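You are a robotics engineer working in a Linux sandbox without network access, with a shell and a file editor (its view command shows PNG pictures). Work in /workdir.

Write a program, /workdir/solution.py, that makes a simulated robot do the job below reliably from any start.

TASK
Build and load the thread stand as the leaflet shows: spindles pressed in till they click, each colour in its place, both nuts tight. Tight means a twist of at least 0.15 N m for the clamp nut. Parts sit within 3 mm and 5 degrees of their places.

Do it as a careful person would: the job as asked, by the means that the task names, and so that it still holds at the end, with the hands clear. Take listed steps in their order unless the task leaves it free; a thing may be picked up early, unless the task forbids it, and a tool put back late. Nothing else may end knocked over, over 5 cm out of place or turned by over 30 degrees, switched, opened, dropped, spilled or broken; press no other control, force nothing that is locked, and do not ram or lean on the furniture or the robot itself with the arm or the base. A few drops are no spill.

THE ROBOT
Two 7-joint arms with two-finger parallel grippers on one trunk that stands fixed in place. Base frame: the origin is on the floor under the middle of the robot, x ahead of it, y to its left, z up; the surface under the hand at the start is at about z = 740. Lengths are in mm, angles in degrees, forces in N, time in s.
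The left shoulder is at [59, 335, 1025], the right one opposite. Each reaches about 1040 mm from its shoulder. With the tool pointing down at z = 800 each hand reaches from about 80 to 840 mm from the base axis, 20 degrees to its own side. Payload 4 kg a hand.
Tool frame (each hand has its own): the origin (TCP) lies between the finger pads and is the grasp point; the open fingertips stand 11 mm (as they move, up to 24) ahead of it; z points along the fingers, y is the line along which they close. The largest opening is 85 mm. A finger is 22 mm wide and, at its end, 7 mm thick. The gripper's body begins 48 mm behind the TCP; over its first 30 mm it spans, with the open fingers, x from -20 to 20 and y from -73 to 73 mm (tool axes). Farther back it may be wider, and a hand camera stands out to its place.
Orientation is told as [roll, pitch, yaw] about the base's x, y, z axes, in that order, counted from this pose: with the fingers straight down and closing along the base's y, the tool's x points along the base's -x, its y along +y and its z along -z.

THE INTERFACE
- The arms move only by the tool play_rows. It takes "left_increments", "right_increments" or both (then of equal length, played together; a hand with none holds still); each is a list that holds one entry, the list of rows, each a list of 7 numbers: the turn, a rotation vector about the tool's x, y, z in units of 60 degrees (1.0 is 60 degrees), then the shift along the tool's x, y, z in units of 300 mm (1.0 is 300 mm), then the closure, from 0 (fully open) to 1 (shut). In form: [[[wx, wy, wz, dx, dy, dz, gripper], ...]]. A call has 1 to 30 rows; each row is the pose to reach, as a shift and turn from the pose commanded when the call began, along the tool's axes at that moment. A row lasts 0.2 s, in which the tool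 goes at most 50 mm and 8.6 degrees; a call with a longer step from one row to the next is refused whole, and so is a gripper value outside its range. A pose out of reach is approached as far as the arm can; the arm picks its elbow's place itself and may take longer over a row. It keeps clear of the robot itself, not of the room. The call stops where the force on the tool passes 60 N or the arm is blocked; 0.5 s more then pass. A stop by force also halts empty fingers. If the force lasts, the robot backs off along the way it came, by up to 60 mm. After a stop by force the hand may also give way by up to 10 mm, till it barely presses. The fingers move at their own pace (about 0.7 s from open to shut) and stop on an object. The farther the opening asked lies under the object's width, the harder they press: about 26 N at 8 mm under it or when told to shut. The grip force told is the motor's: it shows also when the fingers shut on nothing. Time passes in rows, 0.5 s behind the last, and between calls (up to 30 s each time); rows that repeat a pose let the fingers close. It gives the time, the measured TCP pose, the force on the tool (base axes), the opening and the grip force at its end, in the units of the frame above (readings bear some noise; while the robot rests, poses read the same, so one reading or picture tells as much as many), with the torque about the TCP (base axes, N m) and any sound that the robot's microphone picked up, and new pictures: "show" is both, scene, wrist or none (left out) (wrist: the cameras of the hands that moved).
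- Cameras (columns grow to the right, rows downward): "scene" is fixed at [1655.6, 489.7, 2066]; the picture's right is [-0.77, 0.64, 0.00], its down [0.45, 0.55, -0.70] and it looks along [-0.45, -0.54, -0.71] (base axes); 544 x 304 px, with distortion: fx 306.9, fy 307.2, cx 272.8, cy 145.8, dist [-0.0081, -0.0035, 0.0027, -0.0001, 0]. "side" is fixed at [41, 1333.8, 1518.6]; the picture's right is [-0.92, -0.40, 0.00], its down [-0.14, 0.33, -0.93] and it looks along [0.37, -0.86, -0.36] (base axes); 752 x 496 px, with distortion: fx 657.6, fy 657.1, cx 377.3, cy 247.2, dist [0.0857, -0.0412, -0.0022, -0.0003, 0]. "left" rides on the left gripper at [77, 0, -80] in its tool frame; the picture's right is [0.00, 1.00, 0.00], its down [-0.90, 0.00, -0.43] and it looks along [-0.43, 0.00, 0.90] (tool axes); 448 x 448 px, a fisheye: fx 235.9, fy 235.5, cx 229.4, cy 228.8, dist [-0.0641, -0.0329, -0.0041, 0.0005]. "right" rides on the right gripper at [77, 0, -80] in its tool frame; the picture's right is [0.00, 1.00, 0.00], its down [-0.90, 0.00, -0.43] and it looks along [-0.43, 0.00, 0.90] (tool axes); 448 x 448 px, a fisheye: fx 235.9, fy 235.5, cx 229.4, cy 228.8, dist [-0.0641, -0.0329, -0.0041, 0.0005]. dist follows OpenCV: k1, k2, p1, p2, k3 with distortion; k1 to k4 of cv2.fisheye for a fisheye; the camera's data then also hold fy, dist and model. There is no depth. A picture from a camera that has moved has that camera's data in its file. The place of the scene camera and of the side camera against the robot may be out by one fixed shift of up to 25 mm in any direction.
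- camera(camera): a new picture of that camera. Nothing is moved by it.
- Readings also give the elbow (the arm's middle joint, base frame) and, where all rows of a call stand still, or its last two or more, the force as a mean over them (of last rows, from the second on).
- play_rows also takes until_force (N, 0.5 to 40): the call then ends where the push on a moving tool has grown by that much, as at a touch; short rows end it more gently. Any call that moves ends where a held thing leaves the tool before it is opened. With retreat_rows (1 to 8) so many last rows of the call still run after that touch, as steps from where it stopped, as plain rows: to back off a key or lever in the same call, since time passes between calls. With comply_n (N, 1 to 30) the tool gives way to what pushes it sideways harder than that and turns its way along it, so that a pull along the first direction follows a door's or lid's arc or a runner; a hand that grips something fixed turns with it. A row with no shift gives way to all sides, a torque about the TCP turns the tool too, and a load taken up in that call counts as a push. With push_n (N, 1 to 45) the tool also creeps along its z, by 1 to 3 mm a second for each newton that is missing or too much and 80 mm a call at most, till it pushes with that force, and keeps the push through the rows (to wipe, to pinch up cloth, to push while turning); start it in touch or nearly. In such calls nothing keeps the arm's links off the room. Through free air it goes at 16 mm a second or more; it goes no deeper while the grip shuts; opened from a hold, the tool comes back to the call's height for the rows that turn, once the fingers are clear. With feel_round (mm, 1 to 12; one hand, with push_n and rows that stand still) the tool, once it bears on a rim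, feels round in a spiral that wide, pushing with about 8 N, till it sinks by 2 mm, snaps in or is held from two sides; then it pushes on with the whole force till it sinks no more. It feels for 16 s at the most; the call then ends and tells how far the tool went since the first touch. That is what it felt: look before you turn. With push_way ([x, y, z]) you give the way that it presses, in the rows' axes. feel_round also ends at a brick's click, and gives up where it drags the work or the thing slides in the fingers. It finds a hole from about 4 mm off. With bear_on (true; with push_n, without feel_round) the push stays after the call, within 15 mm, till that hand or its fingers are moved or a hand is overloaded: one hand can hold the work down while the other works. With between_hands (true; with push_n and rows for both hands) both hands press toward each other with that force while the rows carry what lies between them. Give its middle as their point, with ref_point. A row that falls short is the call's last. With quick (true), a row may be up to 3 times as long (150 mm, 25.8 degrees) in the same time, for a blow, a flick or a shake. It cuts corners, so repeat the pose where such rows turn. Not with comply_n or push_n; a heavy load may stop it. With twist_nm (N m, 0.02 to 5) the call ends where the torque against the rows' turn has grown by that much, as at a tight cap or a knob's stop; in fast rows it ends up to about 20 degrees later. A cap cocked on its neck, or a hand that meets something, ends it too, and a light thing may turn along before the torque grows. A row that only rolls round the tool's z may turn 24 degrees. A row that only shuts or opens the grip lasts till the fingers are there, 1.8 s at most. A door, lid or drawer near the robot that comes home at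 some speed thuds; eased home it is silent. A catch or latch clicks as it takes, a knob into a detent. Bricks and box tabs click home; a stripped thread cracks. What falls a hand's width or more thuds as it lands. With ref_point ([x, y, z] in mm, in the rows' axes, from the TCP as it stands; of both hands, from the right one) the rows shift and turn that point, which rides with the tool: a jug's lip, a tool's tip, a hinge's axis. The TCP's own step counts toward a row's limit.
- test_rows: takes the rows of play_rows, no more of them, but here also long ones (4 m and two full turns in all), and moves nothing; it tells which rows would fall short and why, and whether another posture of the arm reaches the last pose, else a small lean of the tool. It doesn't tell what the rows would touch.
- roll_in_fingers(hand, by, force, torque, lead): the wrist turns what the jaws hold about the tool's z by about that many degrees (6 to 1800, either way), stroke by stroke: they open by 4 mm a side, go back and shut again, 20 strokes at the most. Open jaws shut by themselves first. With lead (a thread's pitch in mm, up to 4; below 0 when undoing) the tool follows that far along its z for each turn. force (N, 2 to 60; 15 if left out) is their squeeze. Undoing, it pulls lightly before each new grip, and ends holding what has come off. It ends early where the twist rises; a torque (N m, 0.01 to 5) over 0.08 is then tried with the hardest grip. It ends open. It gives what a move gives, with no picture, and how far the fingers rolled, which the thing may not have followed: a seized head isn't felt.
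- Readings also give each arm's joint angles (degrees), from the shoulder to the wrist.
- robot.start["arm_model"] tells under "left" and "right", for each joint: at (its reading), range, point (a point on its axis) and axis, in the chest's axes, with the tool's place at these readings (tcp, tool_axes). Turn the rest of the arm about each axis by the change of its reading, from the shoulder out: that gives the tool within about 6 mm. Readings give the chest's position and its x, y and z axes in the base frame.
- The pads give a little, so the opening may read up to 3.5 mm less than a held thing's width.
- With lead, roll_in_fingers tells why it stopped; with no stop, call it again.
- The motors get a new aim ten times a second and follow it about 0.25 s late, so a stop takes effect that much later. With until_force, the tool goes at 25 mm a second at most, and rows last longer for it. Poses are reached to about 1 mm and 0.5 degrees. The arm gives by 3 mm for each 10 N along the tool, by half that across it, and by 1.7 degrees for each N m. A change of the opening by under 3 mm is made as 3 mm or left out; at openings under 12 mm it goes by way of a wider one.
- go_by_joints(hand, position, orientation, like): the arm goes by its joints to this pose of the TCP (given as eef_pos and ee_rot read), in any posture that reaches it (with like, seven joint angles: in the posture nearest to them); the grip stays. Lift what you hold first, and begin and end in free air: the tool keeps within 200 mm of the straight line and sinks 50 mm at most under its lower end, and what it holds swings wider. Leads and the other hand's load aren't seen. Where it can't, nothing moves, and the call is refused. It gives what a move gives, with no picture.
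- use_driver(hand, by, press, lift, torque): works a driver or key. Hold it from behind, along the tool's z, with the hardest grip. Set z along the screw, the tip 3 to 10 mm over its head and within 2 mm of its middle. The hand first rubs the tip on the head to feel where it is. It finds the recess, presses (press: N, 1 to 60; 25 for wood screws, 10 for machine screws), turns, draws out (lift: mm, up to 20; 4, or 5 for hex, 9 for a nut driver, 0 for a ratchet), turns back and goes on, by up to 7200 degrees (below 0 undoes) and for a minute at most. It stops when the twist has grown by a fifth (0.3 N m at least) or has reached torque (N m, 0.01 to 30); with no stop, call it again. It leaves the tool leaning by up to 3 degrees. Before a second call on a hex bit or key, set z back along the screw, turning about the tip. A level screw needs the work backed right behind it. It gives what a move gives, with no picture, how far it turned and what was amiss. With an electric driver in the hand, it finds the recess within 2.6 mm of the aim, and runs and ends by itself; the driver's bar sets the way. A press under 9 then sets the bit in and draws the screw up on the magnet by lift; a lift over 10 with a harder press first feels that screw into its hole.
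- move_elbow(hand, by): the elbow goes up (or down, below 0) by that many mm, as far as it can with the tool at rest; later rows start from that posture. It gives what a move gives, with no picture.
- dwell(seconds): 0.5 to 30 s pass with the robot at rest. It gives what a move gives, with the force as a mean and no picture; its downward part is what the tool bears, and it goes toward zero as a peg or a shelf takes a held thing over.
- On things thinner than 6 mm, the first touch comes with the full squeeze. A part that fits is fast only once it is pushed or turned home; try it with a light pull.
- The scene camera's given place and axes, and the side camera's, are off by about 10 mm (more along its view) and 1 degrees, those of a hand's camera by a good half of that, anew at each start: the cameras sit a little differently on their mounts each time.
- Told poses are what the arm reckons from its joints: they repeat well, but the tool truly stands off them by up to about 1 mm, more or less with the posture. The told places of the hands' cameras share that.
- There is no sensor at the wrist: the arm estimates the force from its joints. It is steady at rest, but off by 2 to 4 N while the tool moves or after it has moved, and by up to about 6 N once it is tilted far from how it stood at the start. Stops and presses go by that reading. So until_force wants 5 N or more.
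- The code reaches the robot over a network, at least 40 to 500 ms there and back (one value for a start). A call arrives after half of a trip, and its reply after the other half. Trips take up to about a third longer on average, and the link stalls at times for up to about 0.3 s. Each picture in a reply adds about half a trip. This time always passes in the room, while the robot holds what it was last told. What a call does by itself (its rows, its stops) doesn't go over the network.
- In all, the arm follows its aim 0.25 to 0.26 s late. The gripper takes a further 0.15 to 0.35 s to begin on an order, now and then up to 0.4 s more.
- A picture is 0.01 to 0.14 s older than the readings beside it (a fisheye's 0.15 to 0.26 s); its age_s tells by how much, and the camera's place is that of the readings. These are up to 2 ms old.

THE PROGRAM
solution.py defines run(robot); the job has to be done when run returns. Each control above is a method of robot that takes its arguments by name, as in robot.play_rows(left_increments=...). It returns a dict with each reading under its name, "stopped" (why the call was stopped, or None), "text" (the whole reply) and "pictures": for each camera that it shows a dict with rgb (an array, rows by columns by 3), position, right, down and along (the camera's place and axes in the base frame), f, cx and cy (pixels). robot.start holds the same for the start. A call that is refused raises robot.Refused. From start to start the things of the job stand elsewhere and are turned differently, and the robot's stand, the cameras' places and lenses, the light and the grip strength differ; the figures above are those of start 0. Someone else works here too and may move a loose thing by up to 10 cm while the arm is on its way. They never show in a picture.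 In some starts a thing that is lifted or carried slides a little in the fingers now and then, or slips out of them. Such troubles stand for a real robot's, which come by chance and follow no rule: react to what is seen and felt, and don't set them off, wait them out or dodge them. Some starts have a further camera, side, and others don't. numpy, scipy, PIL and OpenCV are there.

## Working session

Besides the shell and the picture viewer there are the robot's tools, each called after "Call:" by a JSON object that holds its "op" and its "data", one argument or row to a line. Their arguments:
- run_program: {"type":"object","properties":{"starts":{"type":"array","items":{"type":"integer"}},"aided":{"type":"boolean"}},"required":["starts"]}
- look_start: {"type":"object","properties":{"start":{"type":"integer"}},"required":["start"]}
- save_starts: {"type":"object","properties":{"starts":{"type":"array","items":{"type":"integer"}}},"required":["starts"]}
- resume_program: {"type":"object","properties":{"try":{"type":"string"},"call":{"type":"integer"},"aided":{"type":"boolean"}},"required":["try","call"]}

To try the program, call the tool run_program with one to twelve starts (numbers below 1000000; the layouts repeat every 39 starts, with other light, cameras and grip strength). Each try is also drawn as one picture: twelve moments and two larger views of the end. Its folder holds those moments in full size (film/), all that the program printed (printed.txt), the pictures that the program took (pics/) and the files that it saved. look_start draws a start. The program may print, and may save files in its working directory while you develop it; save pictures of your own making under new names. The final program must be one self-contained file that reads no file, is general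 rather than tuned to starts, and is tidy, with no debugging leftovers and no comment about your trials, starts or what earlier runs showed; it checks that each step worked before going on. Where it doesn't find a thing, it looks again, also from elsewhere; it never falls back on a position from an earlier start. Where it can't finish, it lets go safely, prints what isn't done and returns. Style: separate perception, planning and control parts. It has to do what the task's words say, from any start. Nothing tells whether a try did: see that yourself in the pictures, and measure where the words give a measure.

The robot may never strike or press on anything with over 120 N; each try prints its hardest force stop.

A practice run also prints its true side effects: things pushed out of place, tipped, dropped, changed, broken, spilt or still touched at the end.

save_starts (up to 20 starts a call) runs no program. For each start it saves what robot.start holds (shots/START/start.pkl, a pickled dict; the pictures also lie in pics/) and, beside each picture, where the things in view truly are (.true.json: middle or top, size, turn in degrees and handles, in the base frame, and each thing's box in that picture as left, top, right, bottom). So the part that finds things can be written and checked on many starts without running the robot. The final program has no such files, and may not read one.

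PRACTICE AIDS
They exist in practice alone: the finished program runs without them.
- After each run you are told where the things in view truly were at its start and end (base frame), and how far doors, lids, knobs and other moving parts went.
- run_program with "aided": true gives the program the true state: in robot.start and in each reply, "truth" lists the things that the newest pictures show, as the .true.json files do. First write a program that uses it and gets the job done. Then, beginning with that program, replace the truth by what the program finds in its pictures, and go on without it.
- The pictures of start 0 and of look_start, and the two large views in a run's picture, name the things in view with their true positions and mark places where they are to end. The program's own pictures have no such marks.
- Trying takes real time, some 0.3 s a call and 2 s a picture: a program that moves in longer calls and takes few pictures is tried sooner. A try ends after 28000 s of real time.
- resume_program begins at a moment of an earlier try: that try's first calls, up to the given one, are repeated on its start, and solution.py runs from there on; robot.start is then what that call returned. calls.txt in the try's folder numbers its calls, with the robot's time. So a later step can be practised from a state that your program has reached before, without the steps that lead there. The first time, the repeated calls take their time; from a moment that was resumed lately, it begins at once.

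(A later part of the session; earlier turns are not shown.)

Call:
{"op": "run_program", "data": {
  "starts": [390,393,397,401,405,409,413,417,421,426]
}}

```text
start 390: the program ran to its end; ended at 2313 s after 810 calls; force stops 0; side effects: none; picture: runs/027_start390/film.png
truly, at the start (base frame, mm): red mini cone middle [403.0, 362.0, 786.0], turned -179.0 degrees; yellow mini cone middle [591.0, 358.0, 786.0], turned 175.0 degrees; blue mini cone middle [491.0, 198.0, 786.0], turned 175.0 degrees; green mini cone middle [473.0, 259.0, 786.0], turned 80.0 degrees; white mini cone middle [333.0, 278.0, 786.0], turned -94.0 degrees; purple mini cone middle [492.0, 126.0, 786.0], turned -38.0 degrees; square post middle [570.0, -295.0, 836.0], turned -90.0 degrees; square post middle [570.0, -375.0, 836.0], turned -90.0 degrees; thread guide bar middle [352.0, -65.0, 766.0], turned -90.0 degrees; spare bobbin middle [308.0, 127.0, 758.0], turned 171.0 degrees; cone spindle middle [649.0, -348.0, 764.0], turned 177.0 degrees; cone spindle middle [345.0, -250.0, 764.0], turned -154.0 degrees; cone spindle middle [599.0, -458.0, 764.0], turned 101.0 degrees; cone spindle middle [624.0, -197.0, 764.0], turned -68.0 degrees; cone spindle middle [375.0, -459.0, 764.0], turned 28.0 degrees; cone spindle middle [296.0, -393.0, 758.0], turned 98.0 degrees
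truly, at the end (base frame, mm): red mini cone middle [546.0, 7.0, 808.0], turned -149.0 degrees; yellow mini cone middle [546.0, -65.0, 808.0], turned 74.0 degrees; blue mini cone middle [546.0, -137.0, 808.0], turned 155.0 degrees; green mini cone middle [466.0, 7.0, 808.0], turned 29.0 degrees; white mini cone middle [466.0, -65.0, 808.0], turned 155.0 degrees; purple mini cone middle [465.0, -137.0, 808.0], turned -49.0 degrees; square post middle [505.0, -192.0, 840.0], turned 89.0 degrees; square post middle [505.0, 63.0, 840.0], turned -91.0 degrees; thread guide bar middle [506.0, -65.0, 910.0], turned 90.0 degrees; spare bobbin middle [447.0, -193.0, 770.0], turned 72.0 degrees; cone spindle middle [465.0, 7.0, 789.0], turned -98.0 degrees; cone spindle middle [545.0, -65.0, 789.0], turned 117.0 degrees; cone spindle middle [545.0, -137.0, 789.0], turned -128.0 degrees; cone spindle middle [465.0, -65.0, 789.0], turned -106.0 degrees; cone spindle middle [545.0, 7.0, 789.0], turned 83.0 degrees; cone spindle middle [465.0, -137.0, 789.0], turned -114.0 degrees
Setback with spindle 3: it is not where it was seen
Setback with spindle 6: it is not where it was seen
Setback with the left post: it has slid in the fingers
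Setback with the right post: there is no way to grip it as it was seen
Setback with the left nut: it is not where it was seen

start 393: the program ran to its end; ended at 1556 s after 473 calls; force stops 0; side effects: none; picture: runs/027_start393/film.png
truly, at the start (base frame, mm): red mini cone middle [397.0, 197.0, 786.0], turned 28.0 degrees; yellow mini cone middle [573.0, 133.0, 786.0], turned -131.0 degrees; blue mini cone middle [310.0, 309.0, 786.0], turned -59.0 degrees; green mini cone middle [560.0, 219.0, 786.0], turned 89.0 degrees; white mini cone middle [468.0, 128.0, 786.0], turned 50.0 degrees; purple mini cone middle [551.0, 332.0, 786.0], turned 163.0 degrees; square post middle [570.0, -295.0, 836.0], turned -90.0 degrees; square post middle [570.0, -375.0, 836.0], turned -90.0 degrees; thread guide bar middle [352.0, -65.0, 766.0], turned -90.0 degrees; spare bobbin middle [480.0, 360.0, 758.0], turned 124.0 degrees; cone spindle middle [388.0, -275.0, 770.0], turned 146.0 degrees; cone spindle middle [467.0, -428.0, 771.0], turned 127.0 degrees; cone spindle middle [571.0, -438.0, 764.0], turned 161.0 degrees; cone spindle middle [640.0, -135.0, 764.0], turned 80.0 degrees; cone spindle middle [287.0, -387.0, 759.0], turned -146.0 degrees; cone spindle middle [398.0, -443.0, 764.0], turned -95.0 degrees
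truly, at the end (base frame, mm): red mini cone middle [545.0, 8.0, 808.0], turned -52.0 degrees; yellow mini cone middle [545.0, -64.0, 808.0], turned -81.0 degrees; blue mini cone middle [546.0, -136.0, 808.0], turned 172.0 degrees; green mini cone middle [465.0, 8.0, 808.0], turned -36.0 degrees; white mini cone middle [464.0, -64.0, 808.0], turned -40.0 degrees; purple mini cone middle [465.0, -136.0, 808.0], turned 33.0 degrees; square post middle [505.0, -192.0, 841.0], turned -91.0 degrees; square post middle [505.0, 63.0, 841.0], turned 179.0 degrees; thread guide bar middle [504.0, -64.0, 910.0], turned 91.0 degrees; spare bobbin middle [448.0, -193.0, 770.0], turned -176.0 degrees; cone spindle middle [545.0, 7.0, 789.0], turned 141.0 degrees; cone spindle middle [465.0, -65.0, 789.0], turned 172.0 degrees; cone spindle middle [545.0, -137.0, 789.0], turned 153.0 degrees; cone spindle middle [545.0, -65.0, 789.0], turned 180.0 degrees; cone spindle middle [465.0, -137.0, 789.0], turned -178.0 degrees; cone spindle middle [465.0, 7.0, 789.0], turned -173.0 degrees
Setback with spindle 5: stopped in row 5 (right hand): the held thing left the tool

start 397: the program ran to its end; ended at 1291 s after 374 calls; force stops 0; side effects: none; picture: runs/027_start397/film.png
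truly, at the start (base frame, mm): red mini cone middle [679.0, 258.0, 786.0], turned 8.0 degrees; yellow mini cone middle [590.0, 223.0, 786.0], turned -141.0 degrees; blue mini cone middle [540.0, 298.0, 786.0], turned 70.0 degrees; green mini cone middle [567.0, 381.0, 786.0], turned -111.0 degrees; white mini cone middle [401.0, 334.0, 786.0], turned 0.0 degrees; purple mini cone middle [472.0, 386.0, 786.0], turned -148.0 degrees; square post middle [670.0, -245.0, 836.0], turned -90.0 degrees; square post middle [670.0, -325.0, 836.0], turned -90.0 degrees; thread guide bar middle [452.0, -15.0, 766.0], turned -90.0 degrees; spare bobbin middle [496.0, 219.0, 758.0], turned -11.0 degrees; cone spindle middle [385.0, -252.0, 758.0], turned 110.0 degrees; cone spindle middle [656.0, -188.0, 764.0], turned -168.0 degrees; cone spindle middle [579.0, -427.0, 764.0], turned -84.0 degrees; cone spindle middle [407.0, -370.0, 764.0], turned -159.0 degrees; cone spindle middle [644.0, -413.0, 764.0], turned 3.0 degrees; cone spindle middle [734.0, -174.0, 764.0], turned -101.0 degrees
truly, at the end (base frame, mm): red mini cone middle [645.0, 57.0, 808.0], turned 38.0 degrees; yellow mini cone middle [646.0, -16.0, 808.0], turned 119.0 degrees; blue mini cone middle [646.0, -88.0, 808.0], turned -100.0 degrees; green mini cone middle [565.0, 57.0, 808.0], turned -92.0 degrees; white mini cone middle [565.0, -16.0, 808.0], turned 130.0 degrees; purple mini cone middle [565.0, -88.0, 808.0], turned 32.0 degrees; square post middle [605.0, 113.0, 840.0], turned -91.0 degrees; square post middle [605.0, -142.0, 840.0], turned -91.0 degrees; thread guide bar middle [606.0, -14.0, 910.0], turned -90.0 degrees; spare bobbin middle [547.0, -143.0, 770.0], turned -91.0 degrees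; cone spindle middle [645.0, 57.0, 789.0], turned 68.0 degrees; cone spindle middle [565.0, -87.0, 789.0], turned -159.0 degrees; cone spindle middle [565.0, 57.0, 789.0], turned 78.0 degrees; cone spindle middle [645.0, -87.0, 789.0], turned 74.0 degrees; cone spindle middle [645.0, -15.0, 789.0], turned 68.0 degrees; cone spindle middle [565.0, -15.0, 789.0], turned -168.0 degrees

start 401: the program ran to its end; ended at 1373 s after 471 calls; force stops 0; side effects: none; picture: runs/027_start401/film.png
truly, at the start (base frame, mm): red mini cone middle [532.0, 348.0, 786.0], turned 75.0 degrees; yellow mini cone middle [435.0, 344.0, 786.0], turned 40.0 degrees; blue mini cone middle [379.0, 197.0, 786.0], turned -77.0 degrees; green mini cone middle [398.0, 414.0, 786.0], turned 17.0 degrees; white mini cone middle [273.0, 359.0, 786.0], turned -60.0 degrees; purple mini cone middle [353.0, 293.0, 786.0], turned -114.0 degrees; square post middle [520.0, -245.0, 836.0], turned -90.0 degrees; square post middle [520.0, -325.0, 836.0], turned -90.0 degrees; thread guide bar middle [302.0, -15.0, 766.0], turned -90.0 degrees; spare bobbin middle [530.0, 271.0, 758.0], turned -33.0 degrees; cone spindle middle [600.0, -225.0, 764.0], turned -146.0 degrees; cone spindle middle [519.0, -385.0, 764.0], turned -63.0 degrees; cone spindle middle [392.0, -403.0, 764.0], turned 164.0 degrees; cone spindle middle [242.0, -331.0, 764.0], turned -175.0 degrees; cone spindle middle [335.0, -199.0, 764.0], turned -23.0 degrees; cone spindle middle [603.0, -321.0, 764.0], turned 49.0 degrees
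truly, at the end (base frame, mm): red mini cone middle [496.0, 57.0, 808.0], turned 165.0 degrees; yellow mini cone middle [494.0, -16.0, 808.0], turned -70.0 degrees; blue mini cone middle [494.0, -87.0, 808.0], turned -142.0 degrees; green mini cone middle [416.0, 58.0, 808.0], turned 47.0 degrees; white mini cone middle [415.0, -14.0, 808.0], turned 119.0 degrees; purple mini cone middle [416.0, -86.0, 808.0], turned -28.0 degrees; square post middle [455.0, 113.0, 840.0], turned 179.0 degrees; square post middle [455.0, -142.0, 840.0], turned -90.0 degrees; thread guide bar middle [455.0, -15.0, 910.0], turned -89.0 degrees; spare bobbin middle [396.0, -143.0, 770.0], turned -19.0 degrees; cone spindle middle [495.0, -15.0, 789.0], turned 69.0 degrees; cone spindle middle [415.0, 57.0, 789.0], turned 77.0 degrees; cone spindle middle [495.0, -87.0, 789.0], turned 40.0 degrees; cone spindle middle [495.0, 57.0, 789.0], turned 66.0 degrees; cone spindle middle [415.0, -87.0, 789.0], turned 16.0 degrees; cone spindle middle [415.0, -15.0, 789.0], turned 38.0 degrees
Setback with the purple cone: stopped in row 10 (left hand): the held thing left the tool

start 405: the program ran to its end; ended at 1564 s after 449 calls; force stops 0; side effects: none; picture: runs/027_start405/film.png
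truly, at the start (base frame, mm): red mini cone middle [323.0, 457.0, 786.0], turned 140.0 degrees; yellow mini cone middle [294.0, 338.0, 786.0], turned 61.0 degrees; blue mini cone middle [471.0, 258.0, 786.0], turned 119.0 degrees; green mini cone middle [400.0, 397.0, 786.0], turned -108.0 degrees; white mini cone middle [471.0, 417.0, 786.0], turned -86.0 degrees; purple mini cone middle [540.0, 442.0, 786.0], turned -106.0 degrees; square post middle [520.0, -195.0, 836.0], turned -90.0 degrees; square post middle [520.0, -275.0, 836.0], turned -90.0 degrees; thread guide bar middle [302.0, 35.0, 766.0], turned -90.0 degrees; spare bobbin middle [413.0, 297.0, 758.0], turned 166.0 degrees; cone spindle middle [302.0, -326.0, 764.0], turned 53.0 degrees; cone spindle middle [603.0, -225.0, 764.0], turned 164.0 degrees; cone spindle middle [455.0, -399.0, 759.0], turned 54.0 degrees; cone spindle middle [381.0, -387.0, 762.0], turned 23.0 degrees; cone spindle middle [597.0, -76.0, 764.0], turned -112.0 degrees; cone spindle middle [513.0, -374.0, 764.0], turned -164.0 degrees
truly, at the end (base frame, mm): red mini cone middle [495.0, 108.0, 808.0], turned 12.0 degrees; yellow mini cone middle [495.0, 36.0, 808.0], turned -70.0 degrees; blue mini cone middle [495.0, -36.0, 808.0], turned 85.0 degrees; green mini cone middle [414.0, 108.0, 808.0], turned -148.0 degrees; white mini cone middle [414.0, 36.0, 808.0], turned 105.0 degrees; purple mini cone middle [415.0, -37.0, 808.0], turned -82.0 degrees; square post middle [455.0, 164.0, 840.0], turned 179.0 degrees; square post middle [455.0, -93.0, 840.0], turned 89.0 degrees; thread guide bar middle [456.0, 36.0, 910.0], turned -90.0 degrees; spare bobbin middle [397.0, -93.0, 770.0], turned 126.0 degrees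; cone spindle middle [415.0, 107.0, 789.0], turned 64.0 degrees; cone spindle middle [415.0, -37.0, 789.0], turned -143.0 degrees; cone spindle middle [415.0, 35.0, 789.0], turned 37.0 degrees; cone spindle middle [495.0, 107.0, 789.0], turned 150.0 degrees; cone spindle middle [495.0, -37.0, 789.0], turned 54.0 degrees; clamp nut middle [455.0, 164.0, 920.0], turned 106.0 degrees
Setback with the left post: it does not go home

start 409: the program ran to its end; ended at 419 s after 202 calls; force stops 0; side effects: none; picture: runs/027_start409/film.png
truly, at the start (base frame, mm): red mini cone middle [426.0, 221.0, 786.0], turned 11.0 degrees; yellow mini cone middle [593.0, 138.0, 786.0], turned 81.0 degrees; blue mini cone middle [593.0, 286.0, 786.0], turned 37.0 degrees; green mini cone middle [480.0, 377.0, 759.0], turned 176.0 degrees; white mini cone middle [481.0, 82.0, 786.0], turned 12.0 degrees; purple mini cone middle [353.0, 380.0, 759.0], turned -3.0 degrees; square post middle [570.0, -345.0, 836.0], turned -90.0 degrees; square post middle [570.0, -425.0, 836.0], turned -90.0 degrees; thread guide bar middle [352.0, -115.0, 766.0], turned -90.0 degrees; spare bobbin middle [319.0, 210.0, 758.0], turned 115.0 degrees; cone spindle middle [363.0, -467.0, 764.0], turned -168.0 degrees; cone spindle middle [657.0, -454.0, 764.0], turned 59.0 degrees; cone spindle middle [654.0, -358.0, 764.0], turned 108.0 degrees; cone spindle middle [560.0, -525.0, 764.0], turned -81.0 degrees; cone spindle middle [629.0, -289.0, 764.0], turned 133.0 degrees; cone spindle middle [313.0, -361.0, 764.0], turned -125.0 degrees
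truly, at the end (base frame, mm): red mini cone middle [426.0, 221.0, 786.0], turned 11.0 degrees; yellow mini cone middle [593.0, 138.0, 786.0], turned 81.0 degrees; blue mini cone middle [593.0, 286.0, 786.0], turned 37.0 degrees; green mini cone middle [480.0, 377.0, 759.0], turned 176.0 degrees; white mini cone middle [481.0, 82.0, 786.0], turned 12.0 degrees; purple mini cone middle [353.0, 380.0, 759.0], turned -3.0 degrees; square post middle [570.0, -345.0, 836.0], turned -90.0 degrees; square post middle [570.0, -425.0, 836.0], turned -90.0 degrees; thread guide bar middle [352.0, -115.0, 766.0], turned -90.0 degrees; spare bobbin middle [319.0, 210.0, 758.0], turned 115.0 degrees; cone spindle middle [363.0, -467.0, 764.0], turned -168.0 degrees; cone spindle middle [657.0, -454.0, 764.0], turned 59.0 degrees; cone spindle middle [654.0, -358.0, 764.0], turned 108.0 degrees; cone spindle middle [481.0, -200.0, 795.0], turned 1.0 degrees; cone spindle middle [629.0, -289.0, 764.0], turned 133.0 degrees; cone spindle middle [313.0, -361.0, 764.0], turned -125.0 degrees
Setback with spindle 1: the right arm finds no way there
Setback with spindle 1: the right arm finds no way there
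Setback with spindle 1: the right arm finds no way there
Setback with spindle 1: the right arm finds no way there
Setback with spindle 1: the right arm finds no way there
Setback with spindle 1: the right arm finds no way there
Setback with spindle 1: the right arm finds no way there
Setback with spindle 1: the right arm finds no way there
Setback with spindle 1: the right arm finds no way there
Setback with spindle 1: the right arm finds no way there
Setback with spindle 1: the right arm finds no way there
Setback with spindle 1: the right arm finds no way there
Setback with spindle 1: the right arm finds no way there
Setback with spindle 1: the right arm finds no way there
Stopped: no way has been found to fit spindle 1. Not done: spindle 1, spindle 2, spindle 3, spindle 4, spindle 5, spindle 6, the bobbin, the red cone, the yellow cone, the blue cone, the green cone, the white cone, the purple cone, the left post, the right post, the guide bar, the left nut, the right nut.
While clearing the hands: the right arm finds no way there
While clearing the hands: the right arm finds no way there

start 413: the program ran to its end; ended at 1385 s after 479 calls; force stops 0; side effects: none; picture: runs/027_start413/film.png
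truly, at the start (base frame, mm): red mini cone middle [460.0, 245.0, 786.0], turned 34.0 degrees; yellow mini cone middle [709.0, 273.0, 786.0], turned 5.0 degrees; blue mini cone middle [633.0, 173.0, 786.0], turned -29.0 degrees; green mini cone middle [470.0, 102.0, 786.0], turned 117.0 degrees; white mini cone middle [571.0, 364.0, 759.0], turned 2.0 degrees; purple mini cone middle [708.0, 69.0, 786.0], turned -79.0 degrees; square post middle [720.0, -345.0, 836.0], turned -90.0 degrees; square post middle [720.0, -425.0, 836.0], turned -90.0 degrees; thread guide bar middle [502.0, -115.0, 766.0], turned -90.0 degrees; spare bobbin middle [507.0, 163.0, 758.0], turned 54.0 degrees; cone spindle middle [775.0, -350.0, 764.0], turned 67.0 degrees; cone spindle middle [492.0, -472.0, 764.0], turned 3.0 degrees; cone spindle middle [439.0, -371.0, 758.0], turned 57.0 degrees; cone spindle middle [590.0, -525.0, 764.0], turned -100.0 degrees; cone spindle middle [513.0, -522.0, 764.0], turned 78.0 degrees; cone spindle middle [773.0, -509.0, 764.0], turned -5.0 degrees
truly, at the end (base frame, mm): red mini cone middle [695.0, -43.0, 808.0], turned -76.0 degrees; yellow mini cone middle [696.0, -115.0, 808.0], turned -95.0 degrees; blue mini cone middle [695.0, -188.0, 808.0], turned -169.0 degrees; green mini cone middle [615.0, -42.0, 808.0], turned 176.0 degrees; white mini cone middle [616.0, -114.0, 808.0], turned -87.0 degrees; purple mini cone middle [615.0, -187.0, 808.0], turned 161.0 degrees; square post middle [655.0, 13.0, 840.0], turned 0.0 degrees; square post middle [655.0, -243.0, 840.0], turned -2.0 degrees; thread guide bar middle [656.0, -116.0, 910.0], turned 90.0 degrees; spare bobbin middle [597.0, -243.0, 770.0], turned 45.0 degrees; cone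 spindle middle [615.0, -187.0, 789.0], turned 89.0 degrees; cone spindle middle [695.0, -115.0, 789.0], turned 40.0 degrees; cone spindle middle [695.0, -43.0, 789.0], turned 114.0 degrees; cone spindle middle [695.0, -187.0, 789.0], turned 65.0 degrees; cone spindle middle [615.0, -115.0, 789.0], turned 40.0 degrees; cone spindle middle [615.0, -43.0, 789.0], turned 49.0 degrees

start 417: the program ran to its end; ended at 1431 s after 447 calls; force stops 0; side effects: none; picture: runs/027_start417/film.png
truly, at the start (base frame, mm): red mini cone middle [457.0, 388.0, 786.0], turned 91.0 degrees; yellow mini cone middle [647.0, 333.0, 786.0], turned -20.0 degrees; blue mini cone middle [593.0, 462.0, 759.0], turned 9.0 degrees; green mini cone middle [442.0, 314.0, 786.0], turned 163.0 degrees; white mini cone middle [496.0, 200.0, 786.0], turned 171.0 degrees; purple mini cone middle [595.0, 194.0, 786.0], turned -25.0 degrees; square post middle [670.0, -245.0, 836.0], turned -90.0 degrees; square post middle [670.0, -325.0, 836.0], turned -90.0 degrees; thread guide bar middle [452.0, -15.0, 766.0], turned -90.0 degrees; spare bobbin middle [591.0, 318.0, 758.0], turned -22.0 degrees; cone spindle middle [674.0, -389.0, 764.0], turned 65.0 degrees; cone spindle middle [408.0, -358.0, 764.0], turned 68.0 degrees; cone spindle middle [721.0, -239.0, 764.0], turned -137.0 degrees; cone spindle middle [580.0, -403.0, 764.0], turned -61.0 degrees; cone spindle middle [736.0, -339.0, 764.0], turned 130.0 degrees; cone spindle middle [439.0, -409.0, 764.0], turned -127.0 degrees
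truly, at the end (base frame, mm): red mini cone middle [644.0, 58.0, 808.0], turned -158.0 degrees; yellow mini cone middle [644.0, -14.0, 808.0], turned -131.0 degrees; blue mini cone middle [646.0, -86.0, 808.0], turned -152.0 degrees; green mini cone middle [564.0, 58.0, 808.0], turned -77.0 degrees; white mini cone middle [565.0, -15.0, 808.0], turned -69.0 degrees; purple mini cone middle [566.0, -86.0, 808.0], turned -75.0 degrees; square post middle [604.0, 113.0, 841.0], turned -1.0 degrees; square post middle [605.0, -142.0, 841.0], turned -90.0 degrees; thread guide bar middle [605.0, -15.0, 910.0], turned -90.0 degrees; spare bobbin middle [548.0, -143.0, 770.0], turned -110.0 degrees; cone spindle middle [565.0, 57.0, 789.0], turned 41.0 degrees; cone spindle middle [645.0, -15.0, 789.0], turned 73.0 degrees; cone spindle middle [565.0, -87.0, 789.0], turned 36.0 degrees; cone spindle middle [645.0, 57.0, 789.0], turned 101.0 degrees; cone spindle middle [565.0, -15.0, 789.0], turned 40.0 degrees; cone spindle middle [645.0, -87.0, 789.0], turned 39.0 degrees
Setback with the guide bar: stopped in row 8 (right hand): the held thing left the tool

start 421: the program ran to its end; ended at 1360 s after 438 calls; force stops 0; side effects: none; picture: runs/027_start421/film.png
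truly, at the start (base frame, mm): red mini cone middle [684.0, 121.0, 786.0], turned 170.0 degrees; yellow mini cone middle [480.0, 204.0, 786.0], turned -23.0 degrees; blue mini cone middle [484.0, 428.0, 759.0], turned 160.0 degrees; green mini cone middle [447.0, 271.0, 786.0], turned -179.0 degrees; white mini cone middle [588.0, 317.0, 786.0], turned -30.0 degrees; purple mini cone middle [557.0, 204.0, 786.0], turned -22.0 degrees; square post middle [670.0, -295.0, 836.0], turned -90.0 degrees; square post middle [670.0, -375.0, 836.0], turned -90.0 degrees; thread guide bar middle [452.0, -65.0, 766.0], turned -90.0 degrees; spare bobbin middle [649.0, 192.0, 758.0], turned -25.0 degrees; cone spindle middle [727.0, -274.0, 764.0], turned 35.0 degrees; cone spindle middle [732.0, -152.0, 764.0], turned 5.0 degrees; cone spindle middle [460.0, -309.0, 764.0], turned 53.0 degrees; cone spindle middle [480.0, -467.0, 764.0], turned -96.0 degrees; cone spindle middle [768.0, -344.0, 764.0], turned 125.0 degrees; cone spindle middle [708.0, -434.0, 764.0], turned -171.0 degrees
truly, at the end (base frame, mm): red mini cone middle [645.0, 6.0, 808.0], turned 160.0 degrees; yellow mini cone middle [645.0, -64.0, 808.0], turned 98.0 degrees; blue mini cone middle [646.0, -137.0, 808.0], turned -177.0 degrees; green mini cone middle [564.0, 6.0, 808.0], turned 80.0 degrees; white mini cone middle [565.0, -66.0, 808.0], turned -40.0 degrees; purple mini cone middle [564.0, -137.0, 808.0], turned -12.0 degrees; square post middle [605.0, 63.0, 840.0], turned -91.0 degrees; square post middle [605.0, -193.0, 840.0], turned -92.0 degrees; thread guide bar middle [606.0, -65.0, 910.0], turned -90.0 degrees; spare bobbin middle [547.0, -193.0, 770.0], turned -105.0 degrees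; cone spindle middle [565.0, -137.0, 789.0], turned -143.0 degrees; cone spindle middle [645.0, 7.0, 789.0], turned -161.0 degrees; cone spindle middle [565.0, 7.0, 789.0], turned 53.0 degrees; cone spindle middle [645.0, -65.0, 789.0], turned -150.0 degrees; cone spindle middle [645.0, -137.0, 789.0], turned -150.0 degrees; cone spindle middle [565.0, -65.0, 789.0], turned 71.0 degrees

start 426: the program ran to its end; ended at 1289 s after 385 calls; force stops 0; side effects: none; picture: runs/027_start426/film.png
truly, at the start (base frame, mm): red mini cone middle [552.0, 214.0, 786.0], turned 5.0 degrees; yellow mini cone middle [633.0, 312.0, 786.0], turned -118.0 degrees; blue mini cone middle [413.0, 211.0, 786.0], turned 171.0 degrees; green mini cone middle [547.0, 82.0, 786.0], turned 0.0 degrees; white mini cone middle [558.0, 309.0, 786.0], turned -107.0 degrees; purple mini cone middle [472.0, 309.0, 786.0], turned 27.0 degrees; square post middle [670.0, -345.0, 836.0], turned -90.0 degrees; square post middle [670.0, -425.0, 836.0], turned -90.0 degrees; thread guide bar middle [452.0, -115.0, 766.0], turned -90.0 degrees; spare bobbin middle [456.0, 158.0, 758.0], turned 99.0 degrees; cone spindle middle [426.0, -428.0, 764.0], turned -65.0 degrees; cone spindle middle [719.0, -348.0, 764.0], turned 141.0 degrees; cone spindle middle [719.0, -444.0, 764.0], turned 129.0 degrees; cone spindle middle [631.0, -396.0, 777.0], turned -15.0 degrees; cone spindle middle [745.0, -184.0, 764.0], turned 37.0 degrees; cone spindle middle [729.0, -272.0, 764.0], turned -133.0 degrees
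truly, at the end (base frame, mm): red mini cone middle [646.0, -42.0, 808.0], turned -85.0 degrees; yellow mini cone middle [646.0, -115.0, 808.0], turned -46.0 degrees; blue mini cone middle [646.0, -186.0, 808.0], turned 138.0 degrees; green mini cone middle [566.0, -42.0, 808.0], turned 30.0 degrees; white mini cone middle [566.0, -115.0, 808.0], turned 93.0 degrees; purple mini cone middle [566.0, -187.0, 808.0], turned -142.0 degrees; square post middle [605.0, 13.0, 840.0], turned -91.0 degrees; square post middle [605.0, -243.0, 840.0], turned -92.0 degrees; thread guide bar middle [606.0, -115.0, 910.0], turned -90.0 degrees; spare bobbin middle [547.0, -242.0, 770.0], turned 40.0 degrees; cone spindle middle [565.0, -43.0, 789.0], turned 48.0 degrees; cone spindle middle [565.0, -115.0, 789.0], turned 170.0 degrees; cone spindle middle [645.0, -43.0, 789.0], turned -22.0 degrees; cone spindle middle [645.0, -187.0, 789.0], turned 32.0 degrees; cone spindle middle [645.0, -115.0, 789.0], turned 70.0 degrees; clamp nut middle [605.0, 13.0, 920.0], turned -41.0 degrees
```

```bash
cd /workdir && ls runs/027_start409 runs/027_start409/pics | head -80; tail -130 runs/027_start409/calls.txt | cut -c1-220 | awk 'NR<=70 || NR>120'
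```

```text
runs/027_start409:
calls.txt
film
film.png
pics
printed.txt
solution.py

runs/027_start409/pics:
000_left.json
000_left.png
000_right.json
000_right.png
000_scene.json
000_scene.png
000_side.json
000_side.png
004_right.json
004_right.png
006_right.json
006_right.png
009_right.json
009_right.png
011_right.json
011_right.png
014_right.json
014_right.png
016_right.json
016_right.png
019_right.json
019_right.png
023_left.json
023_left.png
025_left.json
025_left.png
028_left.json
028_left.png
030_left.json
030_left.png
033_left.json
033_left.png
035_left.json
035_left.png
038_left.json
038_left.png
040_left.json
040_left.png
043_left.json
043_left.png
045_left.json
045_left.png
049_right.json
049_right.png
052_right.json
052_right.png
059_right.json
059_right.png
062_right.json
062_right.png
069_left.json
069_left.png
073_left.json
073_left.png
075_left.json
075_left.png
083_right.json
083_right.png
085_right.json
085_right.png
090_right.json
090_right.png
098_right.json
098_right.png
236_right.json
236_right.png
41 72.6 s camera
42 76.9 s play_rows
43 79.0 s play_rows
44 93.2 s go_by_joints
45 95.7 s play_rows
46 96.0 s camera
47 99.0 s play_rows
48 99.3 s camera
49 111.5 s play_rows
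50 112.8 s play_rows
51 118.4 s go_by_joints
52 123.3 s play_rows
53 123.6 s camera
54 130.8 s play_rows
55 132.2 s play_rows
56 132.6 s camera
57 135.9 s play_rows
58 136.2 s camera
59 139.7 s play_rows
60 141.2 s play_rows
61 147.1 s go_by_joints
62 154.1 s play_rows
63 157.9 s play_rows
64 158.2 s camera
65 161.5 s play_rows
66 161.8 s camera
67 164.5 s play_rows
68 166.2 s go_by_joints
69 171.7 s play_rows
70 172.0 s camera
71 182.1 s play_rows
72 188.3 s go_by_joints
73 195.2 s play_rows
74 202.1 s play_rows
75 203.7 s play_rows
76 204.0 s camera
77 206.4 s play_rows
78 207.6 s play_rows
79 210.2 s play_rows
80 211.7 s play_rows
81 220.6 s play_rows
82 227.4 s play_rows
83 234.2 s play_rows
84 236.2 s play_rows
85 238.4 s play_rows
86 241.1 s move_elbow
87 242.4 s play_rows
88 244.4 s move_elbow
89 247.6 s play_rows
90 249.0 s move_elbow
91 250.8 s play_rows
92 253.1 s play_rows
93 254.6 s move_elbow
94 257.8 s play_rows
95 259.3 s move_elbow
96 261.1 s play_rows
97 263.5 s play_rows
98 264.9 s move_elbow
99 268.2 s play_rows
100 269.6 s move_elbow
101 271.5 s play_rows
102 273.8 s play_rows
103 275.3 s move_elbow
104 278.4 s play_rows
105 279.9 s move_elbow
106 281.7 s play_rows
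107 284.1 s play_rows
108 285.6 s move_elbow
109 288.8 s play_rows
110 290.3 s move_elbow
161 394.2 s play_rows
162 396.4 s play_rows
163 397.9 s move_elbow
164 405.1 s play_rows
165 409.4 s play_rows
166 410.8 s play_rows
167 412.6 s play_rows
168 414.6 s play_rows
169 414.9 s camera
170 418.6 s play_rows
```

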